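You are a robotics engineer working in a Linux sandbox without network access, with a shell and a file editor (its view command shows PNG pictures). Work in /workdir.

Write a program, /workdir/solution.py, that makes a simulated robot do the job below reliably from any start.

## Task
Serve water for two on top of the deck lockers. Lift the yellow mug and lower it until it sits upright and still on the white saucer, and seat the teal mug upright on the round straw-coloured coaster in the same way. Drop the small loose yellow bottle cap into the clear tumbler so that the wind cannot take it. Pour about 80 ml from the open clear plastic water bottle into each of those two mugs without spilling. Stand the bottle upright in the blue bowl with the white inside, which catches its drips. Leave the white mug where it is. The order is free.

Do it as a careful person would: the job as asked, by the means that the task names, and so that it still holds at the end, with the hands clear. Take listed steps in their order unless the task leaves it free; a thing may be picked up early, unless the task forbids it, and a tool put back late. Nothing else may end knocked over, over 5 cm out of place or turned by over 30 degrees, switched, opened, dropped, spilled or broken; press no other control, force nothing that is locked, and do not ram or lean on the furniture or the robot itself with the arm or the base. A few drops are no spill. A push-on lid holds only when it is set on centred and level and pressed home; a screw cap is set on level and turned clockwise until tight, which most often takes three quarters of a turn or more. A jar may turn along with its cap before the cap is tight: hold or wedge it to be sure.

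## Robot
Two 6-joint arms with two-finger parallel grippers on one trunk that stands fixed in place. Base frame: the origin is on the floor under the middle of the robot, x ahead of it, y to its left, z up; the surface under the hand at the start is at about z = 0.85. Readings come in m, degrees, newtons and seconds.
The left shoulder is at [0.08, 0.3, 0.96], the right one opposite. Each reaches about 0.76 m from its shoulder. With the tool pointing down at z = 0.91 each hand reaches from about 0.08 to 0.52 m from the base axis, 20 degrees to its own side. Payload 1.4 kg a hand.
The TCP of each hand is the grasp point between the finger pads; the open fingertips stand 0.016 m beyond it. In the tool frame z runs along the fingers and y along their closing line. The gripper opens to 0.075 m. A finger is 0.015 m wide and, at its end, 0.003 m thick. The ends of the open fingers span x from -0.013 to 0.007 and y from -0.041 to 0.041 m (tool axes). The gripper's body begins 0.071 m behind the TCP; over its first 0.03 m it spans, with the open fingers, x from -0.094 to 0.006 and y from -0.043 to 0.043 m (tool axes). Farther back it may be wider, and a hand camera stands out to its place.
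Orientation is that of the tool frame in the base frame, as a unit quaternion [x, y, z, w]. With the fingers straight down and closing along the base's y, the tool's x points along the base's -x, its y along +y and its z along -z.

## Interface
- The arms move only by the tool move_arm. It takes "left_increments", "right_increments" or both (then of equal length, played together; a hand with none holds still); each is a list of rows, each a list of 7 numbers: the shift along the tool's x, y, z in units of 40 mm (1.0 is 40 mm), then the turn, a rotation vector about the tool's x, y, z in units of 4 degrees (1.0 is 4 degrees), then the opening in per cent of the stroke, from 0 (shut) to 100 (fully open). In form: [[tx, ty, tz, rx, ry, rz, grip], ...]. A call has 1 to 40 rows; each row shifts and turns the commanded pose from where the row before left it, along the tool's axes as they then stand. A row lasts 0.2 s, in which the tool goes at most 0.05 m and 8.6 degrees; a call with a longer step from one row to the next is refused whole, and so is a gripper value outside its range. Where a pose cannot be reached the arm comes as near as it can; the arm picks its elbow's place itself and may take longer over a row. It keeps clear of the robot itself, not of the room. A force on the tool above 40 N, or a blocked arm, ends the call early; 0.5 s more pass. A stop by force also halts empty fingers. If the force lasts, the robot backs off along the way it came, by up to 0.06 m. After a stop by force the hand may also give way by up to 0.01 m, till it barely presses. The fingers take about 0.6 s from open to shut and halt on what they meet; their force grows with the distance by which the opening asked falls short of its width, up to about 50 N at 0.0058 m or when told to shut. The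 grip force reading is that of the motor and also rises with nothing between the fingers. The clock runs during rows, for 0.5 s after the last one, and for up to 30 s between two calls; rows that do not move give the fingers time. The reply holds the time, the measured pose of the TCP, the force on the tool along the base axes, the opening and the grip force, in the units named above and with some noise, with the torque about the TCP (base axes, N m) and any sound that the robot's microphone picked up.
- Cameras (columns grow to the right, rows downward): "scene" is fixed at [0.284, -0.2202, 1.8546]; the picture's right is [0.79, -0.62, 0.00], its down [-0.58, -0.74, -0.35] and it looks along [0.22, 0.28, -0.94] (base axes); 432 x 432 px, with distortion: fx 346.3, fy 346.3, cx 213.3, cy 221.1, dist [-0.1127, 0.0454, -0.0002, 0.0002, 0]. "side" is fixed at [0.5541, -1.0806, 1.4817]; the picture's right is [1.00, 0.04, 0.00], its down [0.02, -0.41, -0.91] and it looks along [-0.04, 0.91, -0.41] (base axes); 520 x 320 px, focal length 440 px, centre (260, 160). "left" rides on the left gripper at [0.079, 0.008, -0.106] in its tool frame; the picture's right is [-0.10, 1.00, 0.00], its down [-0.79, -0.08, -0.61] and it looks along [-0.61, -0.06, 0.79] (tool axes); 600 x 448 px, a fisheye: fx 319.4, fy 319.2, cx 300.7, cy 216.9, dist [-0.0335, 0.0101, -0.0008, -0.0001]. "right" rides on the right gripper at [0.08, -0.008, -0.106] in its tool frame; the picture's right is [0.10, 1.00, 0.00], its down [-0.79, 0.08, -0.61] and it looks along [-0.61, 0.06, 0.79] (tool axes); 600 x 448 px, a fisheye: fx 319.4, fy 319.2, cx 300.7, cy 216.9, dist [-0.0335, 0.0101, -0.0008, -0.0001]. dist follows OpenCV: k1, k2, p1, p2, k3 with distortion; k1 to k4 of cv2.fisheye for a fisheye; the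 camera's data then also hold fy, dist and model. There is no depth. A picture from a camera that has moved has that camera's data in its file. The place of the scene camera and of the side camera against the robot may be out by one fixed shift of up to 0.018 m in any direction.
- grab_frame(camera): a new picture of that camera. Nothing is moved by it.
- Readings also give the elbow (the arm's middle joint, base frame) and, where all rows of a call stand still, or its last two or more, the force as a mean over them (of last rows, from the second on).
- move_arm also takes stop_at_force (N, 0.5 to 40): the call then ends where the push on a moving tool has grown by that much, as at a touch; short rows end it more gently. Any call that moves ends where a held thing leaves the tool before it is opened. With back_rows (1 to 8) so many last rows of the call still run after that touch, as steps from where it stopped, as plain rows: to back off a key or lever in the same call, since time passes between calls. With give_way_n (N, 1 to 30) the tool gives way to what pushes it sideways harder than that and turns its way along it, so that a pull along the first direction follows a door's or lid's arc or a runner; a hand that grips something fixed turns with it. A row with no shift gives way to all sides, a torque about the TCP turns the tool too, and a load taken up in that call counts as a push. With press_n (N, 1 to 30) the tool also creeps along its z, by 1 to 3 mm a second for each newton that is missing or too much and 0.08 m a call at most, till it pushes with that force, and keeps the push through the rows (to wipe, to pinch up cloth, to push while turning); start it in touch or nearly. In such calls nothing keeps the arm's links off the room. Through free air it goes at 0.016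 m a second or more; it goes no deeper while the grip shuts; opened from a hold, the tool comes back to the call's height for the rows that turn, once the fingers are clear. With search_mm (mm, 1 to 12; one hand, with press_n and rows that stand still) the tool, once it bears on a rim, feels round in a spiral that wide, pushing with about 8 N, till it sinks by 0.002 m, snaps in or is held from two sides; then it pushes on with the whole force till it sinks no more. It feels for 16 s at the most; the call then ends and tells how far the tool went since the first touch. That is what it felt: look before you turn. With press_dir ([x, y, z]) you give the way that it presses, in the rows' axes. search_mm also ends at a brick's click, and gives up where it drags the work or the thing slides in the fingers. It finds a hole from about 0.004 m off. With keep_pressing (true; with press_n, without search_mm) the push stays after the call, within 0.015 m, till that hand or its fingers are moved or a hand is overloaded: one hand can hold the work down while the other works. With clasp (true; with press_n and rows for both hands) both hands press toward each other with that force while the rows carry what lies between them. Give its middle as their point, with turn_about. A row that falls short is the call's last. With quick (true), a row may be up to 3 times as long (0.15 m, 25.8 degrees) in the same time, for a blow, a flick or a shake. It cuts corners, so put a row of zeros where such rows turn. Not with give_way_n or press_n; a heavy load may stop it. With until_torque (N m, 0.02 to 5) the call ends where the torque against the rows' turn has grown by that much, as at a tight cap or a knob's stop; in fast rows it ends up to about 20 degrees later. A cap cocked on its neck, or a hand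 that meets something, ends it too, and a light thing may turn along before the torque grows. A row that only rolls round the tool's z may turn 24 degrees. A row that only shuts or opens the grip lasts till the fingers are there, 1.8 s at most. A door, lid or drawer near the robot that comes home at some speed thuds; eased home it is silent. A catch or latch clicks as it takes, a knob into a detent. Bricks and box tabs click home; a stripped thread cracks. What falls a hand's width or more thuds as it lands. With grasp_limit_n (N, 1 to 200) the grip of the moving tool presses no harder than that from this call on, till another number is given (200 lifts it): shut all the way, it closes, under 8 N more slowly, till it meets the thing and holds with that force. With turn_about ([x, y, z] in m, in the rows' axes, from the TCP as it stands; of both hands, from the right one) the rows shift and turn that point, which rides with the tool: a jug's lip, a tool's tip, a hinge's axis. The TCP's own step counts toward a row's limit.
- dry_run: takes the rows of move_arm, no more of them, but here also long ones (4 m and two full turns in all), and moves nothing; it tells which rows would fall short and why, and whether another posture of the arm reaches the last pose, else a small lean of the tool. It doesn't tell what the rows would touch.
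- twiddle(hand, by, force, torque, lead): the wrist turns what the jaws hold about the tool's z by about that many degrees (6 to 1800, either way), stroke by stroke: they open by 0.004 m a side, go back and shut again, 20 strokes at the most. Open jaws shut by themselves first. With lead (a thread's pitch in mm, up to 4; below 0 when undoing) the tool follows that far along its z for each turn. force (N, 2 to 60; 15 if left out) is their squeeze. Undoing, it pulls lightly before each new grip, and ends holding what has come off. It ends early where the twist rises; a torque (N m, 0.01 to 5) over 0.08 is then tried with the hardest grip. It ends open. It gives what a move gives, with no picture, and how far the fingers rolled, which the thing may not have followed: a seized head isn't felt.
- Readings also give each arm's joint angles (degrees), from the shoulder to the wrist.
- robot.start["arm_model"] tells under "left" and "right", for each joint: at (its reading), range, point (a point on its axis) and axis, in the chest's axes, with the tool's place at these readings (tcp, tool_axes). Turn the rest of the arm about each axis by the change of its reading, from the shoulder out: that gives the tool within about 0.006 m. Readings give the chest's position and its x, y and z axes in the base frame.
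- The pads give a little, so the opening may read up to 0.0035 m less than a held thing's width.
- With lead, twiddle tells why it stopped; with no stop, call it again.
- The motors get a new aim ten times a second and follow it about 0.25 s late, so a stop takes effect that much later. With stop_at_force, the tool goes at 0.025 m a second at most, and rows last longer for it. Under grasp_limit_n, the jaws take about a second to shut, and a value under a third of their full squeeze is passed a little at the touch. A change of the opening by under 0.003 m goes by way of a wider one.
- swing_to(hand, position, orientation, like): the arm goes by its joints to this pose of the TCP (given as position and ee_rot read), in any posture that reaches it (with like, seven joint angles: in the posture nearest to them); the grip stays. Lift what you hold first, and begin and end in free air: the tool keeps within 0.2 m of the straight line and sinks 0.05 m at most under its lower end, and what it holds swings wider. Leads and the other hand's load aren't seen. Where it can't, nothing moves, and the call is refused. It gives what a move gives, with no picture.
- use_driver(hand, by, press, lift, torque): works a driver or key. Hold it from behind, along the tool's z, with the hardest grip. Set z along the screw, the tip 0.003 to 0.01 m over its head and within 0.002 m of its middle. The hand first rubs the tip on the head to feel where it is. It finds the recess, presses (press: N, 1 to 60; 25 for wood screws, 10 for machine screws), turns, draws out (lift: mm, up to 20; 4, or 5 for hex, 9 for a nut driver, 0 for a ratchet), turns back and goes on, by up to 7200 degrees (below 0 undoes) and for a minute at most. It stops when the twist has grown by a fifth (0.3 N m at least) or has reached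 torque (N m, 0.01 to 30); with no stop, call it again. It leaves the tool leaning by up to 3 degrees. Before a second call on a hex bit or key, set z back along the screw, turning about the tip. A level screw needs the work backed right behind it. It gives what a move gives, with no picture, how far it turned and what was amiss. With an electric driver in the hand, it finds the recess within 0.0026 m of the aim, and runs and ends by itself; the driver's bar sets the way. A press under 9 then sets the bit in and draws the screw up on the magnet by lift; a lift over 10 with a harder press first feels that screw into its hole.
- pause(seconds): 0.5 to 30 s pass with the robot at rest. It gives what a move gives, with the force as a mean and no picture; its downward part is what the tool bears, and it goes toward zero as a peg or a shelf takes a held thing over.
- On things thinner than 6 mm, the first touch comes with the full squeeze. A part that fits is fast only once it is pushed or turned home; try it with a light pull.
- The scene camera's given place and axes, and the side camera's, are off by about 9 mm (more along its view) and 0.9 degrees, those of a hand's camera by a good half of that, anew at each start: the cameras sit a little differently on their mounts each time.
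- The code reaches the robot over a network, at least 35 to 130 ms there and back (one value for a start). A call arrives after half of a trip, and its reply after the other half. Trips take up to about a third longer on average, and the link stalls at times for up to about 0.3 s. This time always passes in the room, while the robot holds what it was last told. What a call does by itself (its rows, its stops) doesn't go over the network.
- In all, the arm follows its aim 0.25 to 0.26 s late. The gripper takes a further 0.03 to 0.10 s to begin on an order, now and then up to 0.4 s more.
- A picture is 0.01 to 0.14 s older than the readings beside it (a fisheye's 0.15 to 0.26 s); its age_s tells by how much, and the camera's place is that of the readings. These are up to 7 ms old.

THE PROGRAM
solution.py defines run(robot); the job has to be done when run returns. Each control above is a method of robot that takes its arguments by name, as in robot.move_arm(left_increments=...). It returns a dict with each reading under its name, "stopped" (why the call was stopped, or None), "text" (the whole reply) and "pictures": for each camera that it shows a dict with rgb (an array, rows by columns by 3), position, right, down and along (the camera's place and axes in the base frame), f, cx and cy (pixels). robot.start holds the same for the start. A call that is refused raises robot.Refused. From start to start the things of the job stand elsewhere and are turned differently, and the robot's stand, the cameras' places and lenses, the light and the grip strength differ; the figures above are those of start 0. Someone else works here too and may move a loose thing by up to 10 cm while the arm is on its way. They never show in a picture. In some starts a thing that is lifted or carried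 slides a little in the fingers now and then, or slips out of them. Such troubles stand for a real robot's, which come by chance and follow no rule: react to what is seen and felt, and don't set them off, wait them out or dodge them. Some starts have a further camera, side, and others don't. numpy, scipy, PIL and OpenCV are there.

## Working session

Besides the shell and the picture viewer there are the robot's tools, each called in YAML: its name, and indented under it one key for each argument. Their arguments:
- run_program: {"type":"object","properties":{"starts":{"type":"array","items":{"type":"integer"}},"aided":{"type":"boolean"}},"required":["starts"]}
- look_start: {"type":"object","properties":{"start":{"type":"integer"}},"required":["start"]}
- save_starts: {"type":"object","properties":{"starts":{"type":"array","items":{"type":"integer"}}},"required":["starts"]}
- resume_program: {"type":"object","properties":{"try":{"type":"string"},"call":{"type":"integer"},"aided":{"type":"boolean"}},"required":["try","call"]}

Start 0 reads:
t: 0.0
left_position: [0.3045, 0.3, 0.8861]
left_ee_rot: [0.0, 1.0, -0.004, -0.003]
left_wrist_force: [-0.1, -0.5, 0.5]
left_ft_torque: [-0.01, 0.05, 0.0]
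left_width: 0.0749
left_gripper_force: 0.0
left_joint angles: [-0.3, 7.9, 0.0, 118.1, 54.3, 89.5, -0.3]
left_elbow: [0.1164, 0.3024, 1.2227]
right_position: [0.397, -0.3007, 0.8842]
right_ee_rot: [-0.003, 1.0, -0.003, 0.0]
right_wrist_force: [-0.6, 0.1, 0.2]
right_ft_torque: [0.01, 0.0, 0.0]
right_width: 0.0749
right_gripper_force: 0.0
right_joint angles: [0.1, 26.8, 0.0, 93.3, 59.9, 90.4, -0.3]
right_elbow: [0.1965, -0.2999, 1.197]
chest position: [-0.0002, 0.0001, 0.9601]
chest axes: [[1.0, 0.0, 0.0], [0.0, 1.0, 0.0], [0.0, 0.0, 1.0]]
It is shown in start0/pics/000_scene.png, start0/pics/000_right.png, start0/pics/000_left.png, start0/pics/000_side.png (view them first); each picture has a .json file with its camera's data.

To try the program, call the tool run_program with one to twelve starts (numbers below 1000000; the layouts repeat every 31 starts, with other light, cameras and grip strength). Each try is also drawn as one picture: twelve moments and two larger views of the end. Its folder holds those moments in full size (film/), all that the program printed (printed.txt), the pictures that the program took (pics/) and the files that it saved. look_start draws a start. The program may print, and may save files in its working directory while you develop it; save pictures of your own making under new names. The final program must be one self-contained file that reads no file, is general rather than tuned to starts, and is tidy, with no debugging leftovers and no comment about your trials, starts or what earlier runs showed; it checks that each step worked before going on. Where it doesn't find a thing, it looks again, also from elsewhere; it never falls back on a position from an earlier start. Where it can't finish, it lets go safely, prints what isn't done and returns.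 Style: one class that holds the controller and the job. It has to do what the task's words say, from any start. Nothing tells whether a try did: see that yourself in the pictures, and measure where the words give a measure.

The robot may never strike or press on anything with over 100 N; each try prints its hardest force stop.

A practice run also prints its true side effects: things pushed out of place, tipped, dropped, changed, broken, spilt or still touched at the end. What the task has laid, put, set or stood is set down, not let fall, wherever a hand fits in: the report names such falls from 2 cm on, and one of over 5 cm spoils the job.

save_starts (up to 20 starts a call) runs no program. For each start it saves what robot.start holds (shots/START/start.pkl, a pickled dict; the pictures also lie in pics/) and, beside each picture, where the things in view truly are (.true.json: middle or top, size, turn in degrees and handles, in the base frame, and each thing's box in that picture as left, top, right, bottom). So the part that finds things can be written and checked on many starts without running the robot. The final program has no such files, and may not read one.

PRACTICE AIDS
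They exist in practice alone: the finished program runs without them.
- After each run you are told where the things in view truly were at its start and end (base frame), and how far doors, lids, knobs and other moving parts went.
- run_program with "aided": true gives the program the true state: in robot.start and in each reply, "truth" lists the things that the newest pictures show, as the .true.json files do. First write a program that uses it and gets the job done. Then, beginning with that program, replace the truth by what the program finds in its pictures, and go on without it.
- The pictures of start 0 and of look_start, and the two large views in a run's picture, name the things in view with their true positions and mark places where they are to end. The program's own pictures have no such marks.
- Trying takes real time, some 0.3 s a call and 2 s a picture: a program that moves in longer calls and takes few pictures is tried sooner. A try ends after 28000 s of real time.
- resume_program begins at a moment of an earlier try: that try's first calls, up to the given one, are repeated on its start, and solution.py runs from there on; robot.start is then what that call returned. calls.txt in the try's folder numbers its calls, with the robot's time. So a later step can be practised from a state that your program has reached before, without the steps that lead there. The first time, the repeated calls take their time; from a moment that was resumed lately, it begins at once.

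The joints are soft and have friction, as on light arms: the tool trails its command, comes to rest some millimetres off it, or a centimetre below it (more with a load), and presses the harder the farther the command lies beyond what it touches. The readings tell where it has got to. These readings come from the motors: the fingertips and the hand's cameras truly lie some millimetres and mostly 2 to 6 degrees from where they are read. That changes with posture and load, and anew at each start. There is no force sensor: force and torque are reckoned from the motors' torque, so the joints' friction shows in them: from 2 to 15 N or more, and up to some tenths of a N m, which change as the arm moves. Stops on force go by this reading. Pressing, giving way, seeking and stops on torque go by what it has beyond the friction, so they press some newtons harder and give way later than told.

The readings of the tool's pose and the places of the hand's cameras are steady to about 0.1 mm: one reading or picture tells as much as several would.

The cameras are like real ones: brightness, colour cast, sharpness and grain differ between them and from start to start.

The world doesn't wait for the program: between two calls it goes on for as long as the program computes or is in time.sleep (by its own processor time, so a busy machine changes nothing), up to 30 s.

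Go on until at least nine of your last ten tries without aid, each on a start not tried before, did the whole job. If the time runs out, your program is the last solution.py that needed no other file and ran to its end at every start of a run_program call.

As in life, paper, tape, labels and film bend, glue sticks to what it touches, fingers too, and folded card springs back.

```bash
cd /workdir; ls -laR . | head -60; nproc; free -g; python3 -V; python3 -c "import cv2, numpy, scipy, PIL; print(cv2.__version__, numpy.__version__, scipy.__version__, PIL.__version__)"; pip list 2>/dev/null
```

```text
.:
total 16
drwxr-xr-x  4 agent agent 4096 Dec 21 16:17 .
drwxr-xr-x 22 root  root  4096 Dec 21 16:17 ..
drwxr-xr-x  2 agent agent 4096 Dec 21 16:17 pics
drwxr-xr-x  3 agent agent 4096 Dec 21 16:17 start0

./pics:
total 8
drwxr-xr-x 2 agent agent 4096 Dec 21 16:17 .
drwxr-xr-x 4 agent agent 4096 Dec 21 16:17 ..

./start0:
total 12
drwxr-xr-x 3 agent agent 4096 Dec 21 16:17 .
drwxr-xr-x 4 agent agent 4096 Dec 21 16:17 ..
drwxr-xr-x 2 agent agent 4096 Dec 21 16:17 pics

./start0/pics:
total 1396
drwxr-xr-x 2 agent agent   4096 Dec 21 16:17 .
drwxr-xr-x 3 agent agent   4096 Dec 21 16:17 ..
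-rw-r--r-- 1 agent agent    278 Jan  1  1970 000_left.json
-rw-r--r-- 1 agent agent 350753 Jan  1  1970 000_left.png
-rw-r--r-- 1 agent agent    277 Jan  1  1970 000_right.json
-rw-r--r-- 1 agent agent 365254 Jan  1  1970 000_right.png
-rw-r--r-- 1 agent agent    275 Jan  1  1970 000_scene.json
-rw-r--r-- 1 agent agent 345474 Jan  1  1970 000_scene.png
-rw-r--r-- 1 agent agent    198 Jan  1  1970 000_side.json
-rw-r--r-- 1 agent agent 334214 Jan  1  1970 000_side.png
2
               total        used        free      shared  buff/cache   available
Mem:               3           0           3           0           0           3
Swap:              0           0           0
Python 3.13.15
4.12.0 2.3.5 1.16.1 12.3.0
```

View /workdir/start0/pics/000_scene.png

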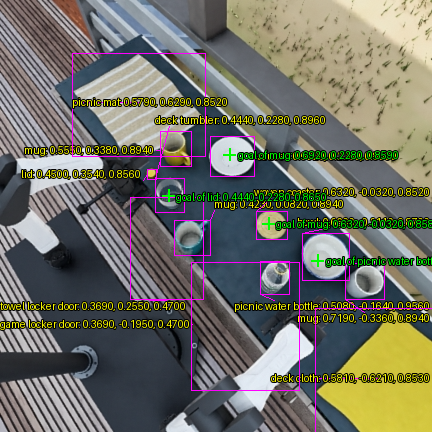

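View /workdir/start0/pics/000_right.png

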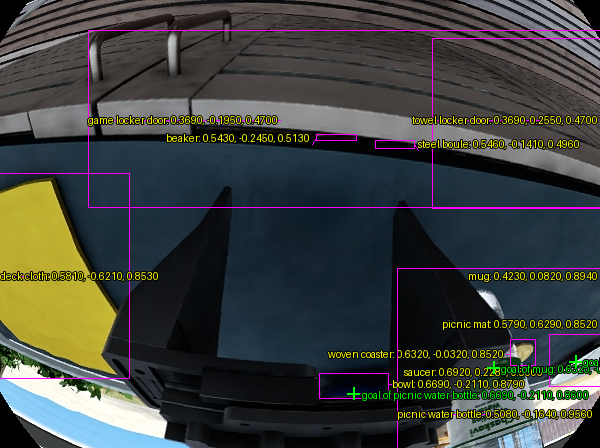

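View /workdir/start0/pics/000_left.png

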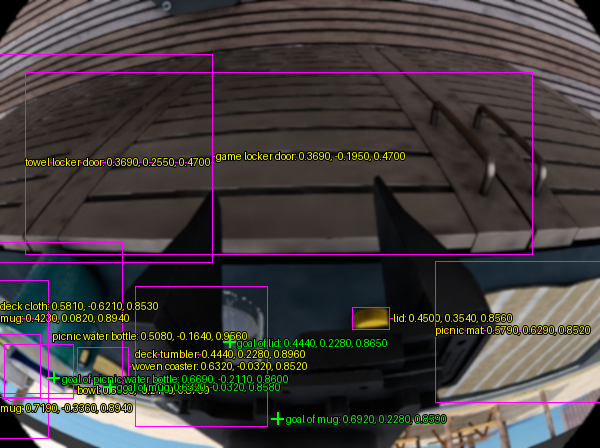

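View /workdir/start0/pics/000_side.png

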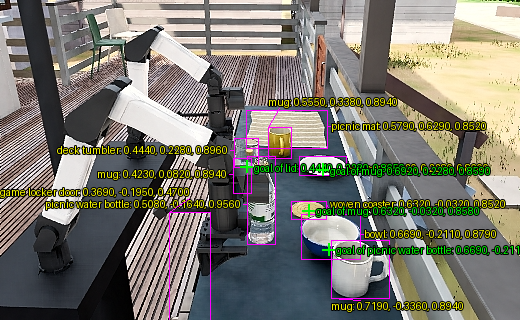

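save_starts:
  starts: [0,1,2,3,4,5,6,7,8,9,10,11,12,13,14,15,16,17,18,19]

```text
shots/0: start.pkl, pics/000_scene.true.json, pics/000_right.true.json, pics/000_left.true.json, pics/000_side.true.json
shots/1: start.pkl, pics/000_scene.true.json, pics/000_right.true.json, pics/000_left.true.json, pics/000_side.true.json
shots/2: start.pkl, pics/000_scene.true.json, pics/000_right.true.json, pics/000_left.true.json, pics/000_side.true.json
shots/3: start.pkl, pics/000_scene.true.json, pics/000_right.true.json, pics/000_left.true.json, pics/000_side.true.json
shots/4: start.pkl, pics/000_scene.true.json, pics/000_right.true.json, pics/000_left.true.json, pics/000_side.true.json
shots/5: start.pkl, pics/000_scene.true.json, pics/000_right.true.json, pics/000_left.true.json, pics/000_side.true.json
shots/6: start.pkl, pics/000_scene.true.json, pics/000_right.true.json, pics/000_left.true.json, pics/000_side.true.json
shots/7: start.pkl, pics/000_scene.true.json, pics/000_right.true.json, pics/000_left.true.json, pics/000_side.true.json
shots/8: start.pkl, pics/000_scene.true.json, pics/000_right.true.json, pics/000_left.true.json, pics/000_side.true.json
shots/9: start.pkl, pics/000_scene.true.json, pics/000_right.true.json, pics/000_left.true.json, pics/000_side.true.json
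shots/10: start.pkl, pics/000_scene.true.json, pics/000_right.true.json, pics/000_left.true.json, pics/000_side.true.json
shots/11: start.pkl, pics/000_scene.true.json, pics/000_right.true.json, pics/000_left.true.json, pics/000_side.true.json
shots/12: start.pkl, pics/000_scene.true.json, pics/000_right.true.json, pics/000_left.true.json, pics/000_side.true.json
shots/13: start.pkl, pics/000_scene.true.json, pics/000_right.true.json, pics/000_left.true.json, pics/000_side.true.json
shots/14: start.pkl, pics/000_scene.true.json, pics/000_right.true.json, pics/000_left.true.json, pics/000_side.true.json
shots/15: start.pkl, pics/000_scene.true.json, pics/000_right.true.json, pics/000_left.true.json, pics/000_side.true.json
shots/16: start.pkl, pics/000_scene.true.json, pics/000_right.true.json, pics/000_left.true.json, pics/000_side.true.json
shots/17: start.pkl, pics/000_scene.true.json, pics/000_right.true.json, pics/000_left.true.json, pics/000_side.true.json
shots/18: start.pkl, pics/000_scene.true.json, pics/000_right.true.json, pics/000_left.true.json, pics/000_side.true.json
shots/19: start.pkl, pics/000_scene.true.json, pics/000_right.true.json, pics/000_left.true.json, pics/000_side.true.json
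```

```bash
cd /workdir; for f in start0/pics/*.json; do echo $f; cat $f; echo; done
```

```text
start0/pics/000_left.json
{"position": [0.2248, 0.3088, 0.9932], "right": [0.0983, 0.9951, -0.0102], "down": [0.7902, -0.0719, 0.6086], "along": [0.6049, -0.0679, -0.7934], "f": 319.4, "cx": 300.7, "cy": 216.9, "fy": 319.2, "dist": [-0.0335, 0.0101, -0.0008, -0.0001], "model": "fisheye", "age_s": 0.194}
start0/pics/000_right.json
{"position": [0.3185, -0.3081, 0.9903], "right": [-0.104, 0.9946, -0.0078], "down": [0.7863, 0.0871, 0.6116], "along": [0.6089, 0.0575, -0.7911], "f": 319.4, "cx": 300.7, "cy": 216.9, "fy": 319.2, "dist": [-0.0335, 0.0101, -0.0008, -0.0001], "model": "fisheye", "age_s": 0.175}
start0/pics/000_scene.json
{"position": [0.284, -0.2202, 1.8546], "right": [0.7866, -0.6174, 0.0], "down": [-0.5779, -0.7363, -0.3521], "along": [0.2174, 0.277, -0.936], "f": 346.3, "cx": 213.3, "cy": 221.1, "fy": 346.3, "dist": [-0.1127, 0.0454, -0.0002, 0.0002, 0], "model": "radial", "age_s": 0.073}
start0/pics/000_side.json
{"position": [0.5541, -1.0806, 1.4817], "right": [0.9991, 0.0425, 0.0], "down": [0.0173, -0.4068, -0.9133], "along": [-0.0388, 0.9125, -0.4072], "f": 439.6, "cx": 260.0, "cy": 160.0, "age_s": 0.083}
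```

save_starts:
  starts: [20,21,22,23,24,25,26,27,28,29,30]

```text
shots/20: start.pkl, pics/000_scene.true.json, pics/000_right.true.json, pics/000_left.true.json, pics/000_side.true.json
shots/21: start.pkl, pics/000_scene.true.json, pics/000_right.true.json, pics/000_left.true.json, pics/000_side.true.json
shots/22: start.pkl, pics/000_scene.true.json, pics/000_right.true.json, pics/000_left.true.json, pics/000_side.true.json
shots/23: start.pkl, pics/000_scene.true.json, pics/000_right.true.json, pics/000_left.true.json, pics/000_side.true.json
shots/24: start.pkl, pics/000_scene.true.json, pics/000_right.true.json, pics/000_left.true.json, pics/000_side.true.json
shots/25: start.pkl, pics/000_scene.true.json, pics/000_right.true.json, pics/000_left.true.json, pics/000_side.true.json
shots/26: start.pkl, pics/000_scene.true.json, pics/000_right.true.json, pics/000_left.true.json, pics/000_side.true.json
shots/27: start.pkl, pics/000_scene.true.json, pics/000_right.true.json, pics/000_left.true.json, pics/000_side.true.json
shots/28: start.pkl, pics/000_scene.true.json, pics/000_right.true.json, pics/000_left.true.json, pics/000_side.true.json
shots/29: start.pkl, pics/000_scene.true.json, pics/000_right.true.json, pics/000_left.true.json, pics/000_side.true.json
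shots/30: start.pkl, pics/000_scene.true.json, pics/000_right.true.json, pics/000_left.true.json, pics/000_side.true.json
```

```bash
cd /workdir; ls shots/0 shots/0/pics; cat shots/0/pics/000_scene.true.json; echo; python3 -c "
import pickle, numpy as np
s=pickle.load(open('shots/0/start.pkl','rb'))
for k,v in s.items():
    if k=='pictures':
        for c,p in v.items():
            print(c,{kk:(vv.shape if kk=='rgb' else vv) for kk,vv in p.items()})
    else: print(k,':',v)
"
```

```text
shots/0:
pics
start.pkl

shots/0/pics:
000_left.json
000_left.png
000_left.true.json
000_right.json
000_right.png
000_right.true.json
000_scene.json
000_scene.png
000_scene.true.json
000_side.json
000_side.png
000_side.true.json
{"time_s": 0.0, "things": [{"name": "mug", "centre": [0.423, 0.082, 0.894], "size": [0.117, 0.078, 0.088], "yaw": 3.0, "tilt": 0, "foot_top_z": [0.85, 0.938], "handles": [[0.474, 0.084, 0.9]], "box": [174, 220, 210, 255]}, {"name": "woven coaster", "centre": [0.632, -0.032, 0.852], "size": [0.094, 0.094, 0.005], "yaw": -5.0, "tilt": 0, "foot_top_z": [0.85, 0.855], "box": [256, 211, 287, 239]}, {"name": "lid", "centre": [0.45, 0.354, 0.856], "size": [0.032, 0.032, 0.013], "yaw": 0.0, "tilt": 0, "foot_top_z": [0.85, 0.863], "box": [147, 169, 156, 179]}, {"name": "deck tumbler", "centre": [0.444, 0.228, 0.896], "size": [0.08, 0.078, 0.092], "yaw": -92.0, "tilt": 0, "foot_top_z": [0.85, 0.942], "box": [155, 178, 184, 212]}, {"name": "mug", "centre": [0.555, 0.338, 0.894], "size": [0.117, 0.078, 0.088], "yaw": -84.0, "tilt": 0, "foot_top_z": [0.85, 0.938], "handles": [[0.56, 0.287, 0.9]], "box": [160, 131, 191, 166]}, {"name": "saucer", "centre": [0.692, 0.228, 0.86], "size": [0.15, 0.148, 0.02], "yaw": -95.0, "tilt": 0, "foot_top_z": [0.85, 0.87], "box": [210, 136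, 254, 176]}, {"name": "picnic water bottle", "centre": [0.508, -0.164, 0.956], "size": [0.064, 0.064, 0.213], "yaw": -52.0, "tilt": 0, "foot_top_z": [0.85, 1.063], "box": [260, 261, 289, 294]}, {"name": "bowl", "centre": [0.669, -0.211, 0.879], "size": [0.136, 0.133, 0.059], "yaw": -90.0, "tilt": 0, "foot_top_z": [0.85, 0.909], "box": [302, 233, 349, 280]}, {"name": "mug", "centre": [0.719, -0.336, 0.894], "size": [0.117, 0.078, 0.088], "yaw": 0.0, "tilt": 0, "foot_top_z": [0.85, 0.938], "handles": [[0.77, -0.336, 0.9]], "box": [345, 263, 384, 299]}, {"name": "deck cloth", "centre": [0.581, -0.621, 0.853], "corners": [[0.727, -0.45, 0.853], [0.404, -0.463, 0.853], [0.425, -0.786, 0.853], [0.747, -0.772, 0.854]], "top_z": 0.856, "box": [315, 308, 439, 446]}, {"name": "beaker", "centre": [0.543, -0.245, 0.513], "size": [0.076, 0.072, 0.105], "yaw": -89.0, "tilt": 0, "foot_top_z": [0.46, 0.565]}, {"name": "towel locker door", "centre": [0.369, 0.255, 0.47], "handles": [[0.329, 0.45, 0.728]], "moves": "turns", "axis": [0.0, 0.0, 1.0], "pivot": [0.359, 0.034, 0.09], "now": 0.0, "shut_open": [0.0, 95.0], "box": [130, 197, 203, 299]}, {"name": "game locker door", "centre": [0.369, -0.195, 0.47], "handles": [[0.329, -0.39, 0.728]], "moves": "turns", "axis": [0.0, 0.0, -1.0], "pivot": [0.359, 0.026, 0.09], "now": 0.0, "shut_open": [0.0, 95.0], "box": [191, 262, 299, 390]}, {"name": "picnic mat", "centre": [0.579, 0.629, 0.852], "corners": [[0.723, 0.839, 0.852], [0.427, 0.848, 0.852], [0.429, 0.426, 0.852], [0.725, 0.416, 0.852]], "top_z": 0.855, "box": [72, 53, 205, 156]}, {"name": "steel boule", "centre": [0.546, -0.141, 0.496], "size": [0.073, 0.073, 0.073], "yaw": -90.0, "tilt": 0, "foot_top_z": [0.46, 0.533]}]}
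stopped : None
text : t: 0.0
left_position: [0.3045, 0.3, 0.8861]
left_ee_rot: [0.0, 1.0, -0.004, -0.003]
left_wrist_force: [-0.1, -0.5, 0.5]
left_ft_torque: [-0.01, 0.05, 0.0]
left_width: 0.0749
left_gripper_force: 0.0
left_joint angles: [-0.3, 7.9, 0.0, 118.1, 54.3, 89.5, -0.3]
left_elbow: [0.1164, 0.3024, 1.2227]
right_position: [0.397, -0.3007, 0.8842]
right_ee_rot: [-0.003, 1.0, -0.003, 0.0]
right_wrist_force: [-0.6, 0.1, 0.2]
right_ft_torque: [0.01, 0.0, 0.0]
right_width: 0.0749
right_gripper_force: 0.0
right_joint angles: [0.1, 26.8, 0.0, 93.3, 59.9, 90.4, -0.3]
right_elbow: [0.1965, -0.2999, 1.197]
chest position: [-0.0002, 0.0001, 0.9601]
chest axes: [[1.0, 0.0, 0.0], [0.0, 1.0, 0.0], [0.0, 0.0, 1.0]]
t : 0.0
left_position : [0.3045, 0.3, 0.8861]
left_ee_rot : [0.0, 1.0, -0.004, -0.003]
left_wrist_force : [-0.1, -0.5, 0.5]
left_ft_torque : [-0.01, 0.05, 0.0]
left_width : 0.0749
left_gripper_force : 0.0
left_joint angles : [-0.3, 7.9, 0.0, 118.1, 54.3, 89.5, -0.3]
left_elbow : [0.1164, 0.3024, 1.2227]
right_position : [0.397, -0.3007, 0.8842]
right_ee_rot : [-0.003, 1.0, -0.003, 0.0]
right_wrist_force : [-0.6, 0.1, 0.2]
right_ft_torque : [0.01, 0.0, 0.0]
right_width : 0.0749
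right_gripper_force : 0.0
right_joint angles : [0.1, 26.8, 0.0, 93.3, 59.9, 90.4, -0.3]
right_elbow : [0.1965, -0.2999, 1.197]
chest position : [-0.0002, 0.0001, 0.9601]
chest axes : [[1.0, 0.0, 0.0], [0.0, 1.0, 0.0], [0.0, 0.0, 1.0]]
scene {'position': array([ 0.284 , -0.2202,  1.8546]), 'right': array([ 0.7866, -0.6174,  0.    ]), 'down': array([-0.5779, -0.7363, -0.3521]), 'along': array([ 0.2174,  0.277 , -0.936 ]), 'f': 346.3, 'cx': 213.3, 'cy': 221.1, 'fy': 346.3, 'dist': array([-0.1127,  0.0454, -0.0002,  0.0002,  0.    ]), 'model': 'radial', 'age_s': 0.073, 'rgb': (432, 432, 3)}
right {'position': array([ 0.3185, -0.3081,  0.9903]), 'right': array([-0.104 ,  0.9946, -0.0078]), 'down': array([0.7863, 0.0871, 0.6116]), 'along': array([ 0.6089,  0.0575, -0.7911]), 'f': 319.4, 'cx': 300.7, 'cy': 216.9, 'fy': 319.2, 'dist': array([-0.0335,  0.0101, -0.0008, -0.0001]), 'model': 'fisheye', 'age_s': 0.175, 'rgb': (448, 600, 3)}
left {'position': array([0.2248, 0.3088, 0.9932]), 'right': array([ 0.0983,  0.9951, -0.0102]), 'down': array([ 0.7902, -0.0719,  0.6086]), 'along': array([ 0.6049, -0.0679, -0.7934]), 'f': 319.4, 'cx': 300.7, 'cy': 216.9, 'fy': 319.2, 'dist': array([-0.0335,  0.0101, -0.0008, -0.0001]), 'model': 'fisheye', 'age_s': 0.194, 'rgb': (448, 600, 3)}
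side {'position': array([ 0.5541, -1.0806,  1.4817]), 'right': array([0.9991, 0.0425, 0.    ]), 'down': array([ 0.0173, -0.4068, -0.9133]), 'along': array([-0.0388,  0.9125, -0.4072]), 'f': 439.6, 'cx': 260.0, 'cy': 160.0, 'age_s': 0.083, 'rgb': (320, 520, 3)}
arm_model : {'left': {'at': [-0.25, 7.89, 0.0, 118.1, 54.34, 89.51, -0.28], 'range': [[-148.0, 173.0], [-88.0, 118.0], [0.0, 0.0], [2.0, 175.0], [-88.0, 88.0], [2.0, 178.0], [-118.0, 118.0]], 'point': [[0.06, 0.3, -0.0409], [0.08, 0.3001, 0.0], [0.08, 0.3001, 0.0], [0.1162, 0.3002, 0.2615], [0.3497, 0.3013, 0.1661], [0.3888, 0.3015, 0.0919], [0.3491, 0.301, 0.0568]], 'axis': [[0.0, 0.0, -1.0], [-0.0044, 1.0, 0.0], [0.0, 0.0, 0.0], [-0.0044, 1.0, 0.0], [-0.0044, 1.0, 0.0], [1.0, 0.0044, -0.0056], [0.0056, 0.0085, 0.9999]], 'slides': [False, False, False, False, False, False, False], 'tcp': [0.3044, 0.2999, -0.0739], 'tool_axes': [[-1.0, 0.0004, 0.0056], [0.0003, 1.0, -0.0085], [-0.0056, -0.0085, -0.9999]]}, 'right': {'at': [0.11, 26.81, 0.0, 93.31, 59.88, 90.4, -0.26], 'range': [[-148.0, 173.0], [-88.0, 118.0], [0.0, 0.0], [2.0, 175.0], [-88.0, 88.0], [2.0, 178.0], [-118.0, 118.0]], 'point': [[0.06, -0.3, -0.0409], [0.08, -0.2999, 0.0], [0.08, -0.2999, 0.0], [0.1991, -0.2997, 0.2356], [0.4411, -0.2992, 0.1646], [0.4806, -0.2992, 0.0906], [0.4411, -0.2995, 0.0553]], 'axis': [[0.0, 0.0, 1.0], [-0.002, 1.0, 0.0], [0.0, 0.0, 0.0], [-0.002, 1.0, 0.0], [-0.002, 1.0, 0.0], [-1.0, -0.002, 0.0001], [-0.0001, -0.0069, -1.0]], 'slides': [False, False, False, False, False, False, False], 'tcp': [0.3971, -0.3007, -0.0757], 'tool_axes': [[-1.0, -0.0066, 0.0001], [-0.0066, 1.0, -0.0069], [-0.0001, -0.0069, -1.0]]}}
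```

```bash
cd /workdir; mkdir -p v; cat > util.py <<'EOF'
import pickle, json, numpy as np, cv2, os
def load(i):
    s=pickle.load(open(f'/workdir/shots/{i}/start.pkl','rb'))
    return s
def truth(i,cam='scene'):
    return json.load(open(f'/workdir/shots/{i}/pics/000_{cam}.true.json'))['things']
def save(name,rgb,scale=1):
    if scale!=1: rgb=cv2.resize(rgb,None,fx=scale,fy=scale,interpolation=cv2.INTER_CUBIC)
    cv2.imwrite('/workdir/v/'+name, cv2.cvtColor(rgb,cv2.COLOR_RGB2BGR) if rgb.ndim==3 else rgb)
def grid(ims,n):
    h=max(i.shape[0] for i in ims); w=max(i.shape[1] for i in ims)
    r=(len(ims)+n-1)//n
    out=np.zeros((r*h,n*w,3),np.uint8)
    for k,i in enumerate(ims):
        out[(k//n)*h:(k//n)*h+i.shape[0],(k%n)*w:(k%n)*w+i.shape[1]]=i
    return out
EOF
python3 -c "
from util import *
s=load(0)
save('s0.png',s['pictures']['scene']['rgb'],3)
save('d0.png',s['pictures']['side']['rgb'],3)
for i in range(31):
    s=load(i)
    p=s['pictures']
    print(i,list(p),p['scene']['rgb'].shape,p['scene']['position'],p['scene']['along'],p['scene']['f'],p['left']['rgb'].shape,p['left']['f'],p['left'].get('model'),s['left_position'],s['right_position'],s['chest position'])
"
```

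```text
0 ['scene', 'right', 'left', 'side'] (432, 432, 3) [ 0.284  -0.2202  1.8546] [ 0.2174  0.277  -0.936 ] 346.3 (448, 600, 3) 319.4 fisheye [0.3045, 0.3, 0.8861] [0.397, -0.3007, 0.8842] [-0.0002, 0.0001, 0.9601]
1 ['scene', 'right', 'left', 'side'] (432, 432, 3) [0.7419 0.0378 1.8712] [-0.3019 -0.0696 -0.9508] 379.3 (448, 600, 3) 319.4 fisheye [0.3975, 0.2999, 0.8858] [0.3038, -0.2997, 0.8846] [-0.0001, 0.0001, 0.96]
2 ['scene', 'right', 'left', 'side'] (432, 432, 3) [ 0.4667 -0.1676  2.2508] [-0.0581  0.1221 -0.9908] 517.2 (448, 600, 3) 319.4 fisheye [0.397, 0.2996, 0.8857] [0.305, -0.3008, 0.8844] [-0.0, 0.0, 0.96]
3 ['scene', 'right', 'left', 'side'] (432, 432, 3) [ 0.4815 -0.1185  1.9585] [-0.0205  0.0671 -0.9975] 360.1 (448, 600, 3) 319.4 fisheye [0.3962, 0.3, 0.8864] [0.3974, -0.3013, 0.8841] [0.0, 0.0, 0.9599]
4 ['scene', 'right', 'left', 'side'] (432, 432, 3) [ 0.7343 -0.2788  1.8732] [-0.298   0.2308 -0.9262] 331.2 (448, 600, 3) 319.4 fisheye [0.3997, 0.2994, 0.8847] [0.3965, -0.2989, 0.8841] [-0.0, -0.0001, 0.96]
5 ['scene', 'right', 'left', 'side'] (432, 432, 3) [ 0.5563 -0.3633  1.8621] [-0.0971  0.3442 -0.9339] 401.5 (448, 600, 3) 319.4 fisheye [0.3942, 0.3004, 0.8897] [0.3973, -0.3032, 0.8851] [-0.0001, 0.0, 0.9599]
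6 ['scene', 'right', 'left', 'side'] (432, 432, 3) [0.7853 0.2276 1.8649] [-0.3168 -0.1986 -0.9275] 348.5 (448, 600, 3) 319.4 fisheye [0.3049, 0.3017, 0.8844] [0.3968, -0.3012, 0.8844] [0.0, -0.0, 0.9602]
7 ['scene', 'right', 'left', 'side'] (432, 432, 3) [ 0.4518 -0.2874  1.8407] [ 0.019   0.3714 -0.9283] 423.0 (448, 600, 3) 319.4 fisheye [0.399, 0.2976, 0.8842] [0.3968, -0.2999, 0.8841] [0.0001, 0.0001, 0.96]
8 ['scene', 'right', 'left', 'side'] (432, 432, 3) [0.0384 0.0067 1.4653] [ 0.5231  0.0415 -0.8513] 209.4 (448, 600, 3) 319.4 fisheye [0.2996, 0.2443, 0.886] [0.3973, -0.2997, 0.8853] [0.0, -0.0001, 0.96]
9 ['scene', 'right', 'left', 'side'] (432, 432, 3) [0.4046 0.2709 1.8859] [ 0.1522 -0.2976 -0.9425] 386.6 (448, 600, 3) 319.4 fisheye [0.3975, 0.2989, 0.886] [0.3943, -0.3006, 0.8848] [-0.0, -0.0, 0.96]
10 ['scene', 'right', 'left', 'side'] (432, 432, 3) [ 0.5863 -0.1517  1.972 ] [-0.0407  0.0854 -0.9955] 347.7 (448, 600, 3) 319.4 fisheye [0.3992, 0.2996, 0.885] [0.3937, -0.2975, 0.8841] [0.0001, 0.0001, 0.9599]
11 ['scene', 'right', 'left', 'side'] (432, 432, 3) [ 0.6463 -0.128   1.8906] [-0.1711  0.1741 -0.9697] 432.3 (448, 600, 3) 319.4 fisheye [0.3973, 0.298, 0.8851] [0.3962, -0.3009, 0.8842] [0.0, 0.0001, 0.9601]
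12 ['scene', 'right', 'left', 'side'] (432, 432, 3) [0.438  0.0858 2.2817] [ 0.0626  0.0222 -0.9978] 468.8 (448, 600, 3) 319.4 fisheye [0.3025, 0.3003, 0.8906] [0.3981, -0.3004, 0.8843] [-0.0001, -0.0, 0.96]
13 ['scene', 'right', 'left', 'side'] (432, 432, 3) [ 0.5092 -0.1574  1.8902] [-0.0845  0.1671 -0.9823] 375.3 (448, 600, 3) 319.4 fisheye [0.3938, 0.3008, 0.8917] [0.3981, -0.2994, 0.8853] [0.0001, -0.0001, 0.96]
14 ['scene', 'right', 'left', 'side'] (432, 432, 3) [ 0.5575 -0.076   1.9537] [-0.0716  0.1012 -0.9923] 343.7 (448, 600, 3) 319.4 fisheye [0.3975, 0.3008, 0.8842] [0.3968, -0.303, 0.8843] [-0.0001, -0.0, 0.9599]
15 ['scene', 'right', 'left', 'side'] (432, 432, 3) [0.6406 0.2745 1.8967] [-0.231  -0.1393 -0.9629] 337.0 (448, 600, 3) 319.4 fisheye [0.2982, 0.2462, 0.885] [0.3073, -0.3002, 0.8847] [-0.0001, 0.0003, 0.9599]
16 ['scene', 'right', 'left', 'side'] (432, 432, 3) [ 0.543  -0.0401  1.935 ] [-0.0908  0.0497 -0.9946] 333.1 (448, 600, 3) 319.4 fisheye [0.3962, 0.3016, 0.885] [0.3066, -0.2983, 0.8845] [0.0001, 0.0, 0.9599]
17 ['scene', 'right', 'left', 'side'] (432, 432, 3) [ 0.5652 -0.1826  1.9019] [-0.0531  0.2672 -0.9622] 431.8 (448, 600, 3) 319.4 fisheye [0.3058, 0.3, 0.8846] [0.3969, -0.3027, 0.8845] [-0.0, 0.0, 0.96]
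18 ['scene', 'right', 'left', 'side'] (432, 432, 3) [ 0.607  -0.1992  1.9228] [-0.1549  0.1519 -0.9762] 359.2 (448, 600, 3) 319.4 fisheye [0.3975, 0.3042, 0.8851] [0.3992, -0.2973, 0.8847] [0.0001, -0.0001, 0.96]
19 ['scene', 'right', 'left', 'side'] (432, 432, 3) [ 0.5843 -0.1047  2.2833] [-0.0846  0.0301 -0.996 ] 471.1 (448, 600, 3) 319.4 fisheye [0.3977, 0.3004, 0.8931] [0.4005, -0.2977, 0.8865] [0.0, -0.0001, 0.9601]
20 ['scene', 'right', 'left', 'side'] (432, 432, 3) [0.7113 0.0475 1.8773] [-0.2129 -0.0899 -0.9729] 350.2 (448, 600, 3) 319.4 fisheye [0.3983, 0.3026, 0.8848] [0.3972, -0.2993, 0.8845] [-0.0002, -0.0001, 0.96]
21 ['scene', 'right', 'left', 'side'] (432, 432, 3) [ 0.5244 -0.1716  2.304 ] [ 0.0115  0.1436 -0.9896] 507.1 (448, 600, 3) 319.4 fisheye [0.3061, 0.2998, 0.8849] [0.3978, -0.3009, 0.8842] [0.0, 0.0001, 0.9601]
22 ['scene', 'right', 'left', 'side'] (432, 432, 3) [ 0.6698 -0.0857  2.2444] [-0.1048  0.0559 -0.9929] 472.8 (448, 600, 3) 319.4 fisheye [0.3988, 0.3008, 0.8866] [0.3977, -0.3001, 0.8856] [-0.0001, -0.0, 0.9601]
23 ['scene', 'right', 'left', 'side'] (432, 432, 3) [0.2911 0.2014 1.9243] [ 0.2588 -0.2161 -0.9415] 410.2 (448, 600, 3) 319.4 fisheye [0.3979, 0.3024, 0.886] [0.3973, -0.3034, 0.8856] [0.0, 0.0001, 0.9602]
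24 ['scene', 'right', 'left', 'side'] (432, 432, 3) [0.0363 0.0044 1.4633] [ 0.5032  0.0267 -0.8638] 218.2 (448, 600, 3) 319.4 fisheye [0.2996, 0.2443, 0.8848] [0.3062, -0.2998, 0.8845] [0.0, -0.0, 0.9601]
25 ['scene', 'right', 'left', 'side'] (432, 432, 3) [ 0.5512 -0.1451  2.2733] [-0.0309  0.132  -0.9908] 517.2 (448, 600, 3) 319.4 fisheye [0.3986, 0.2998, 0.8871] [0.397, -0.3024, 0.8863] [0.0001, 0.0001, 0.9599]
26 ['scene', 'right', 'left', 'side'] (432, 432, 3) [ 0.6165 -0.3835  2.2883] [-0.1708  0.2043 -0.9639] 464.0 (448, 600, 3) 319.4 fisheye [0.3989, 0.3008, 0.8851] [0.3981, -0.3, 0.8839] [-0.0001, -0.0001, 0.9601]
27 ['scene', 'right', 'left', 'side'] (432, 432, 3) [ 0.6922 -0.0584  1.9132] [-0.2033  0.088  -0.9752] 375.3 (448, 600, 3) 319.4 fisheye [0.3977, 0.3014, 0.8852] [0.397, -0.2995, 0.8846] [0.0001, 0.0003, 0.9602]
28 ['scene', 'right', 'left', 'side'] (432, 432, 3) [0.32   0.2726 1.9073] [ 0.231  -0.3117 -0.9217] 352.6 (448, 600, 3) 319.4 fisheye [0.3076, 0.3001, 0.8847] [0.3936, -0.2974, 0.8845] [-0.0, 0.0, 0.96]
29 ['scene', 'right', 'left', 'side'] (432, 432, 3) [0.8197 0.3308 2.1654] [-0.2601 -0.2339 -0.9368] 517.2 (448, 600, 3) 319.4 fisheye [0.3058, 0.2999, 0.8848] [0.3979, -0.2996, 0.8843] [0.0001, -0.0001, 0.9601]
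30 ['scene', 'right', 'left', 'side'] (432, 432, 3) [ 0.6363 -0.2303  2.2816] [-0.1715  0.1848 -0.9677] 467.3 (448, 600, 3) 319.4 fisheye [0.3973, 0.3004, 0.8852] [0.3061, -0.3006, 0.8845] [0.0, 0.0, 0.9601]
```

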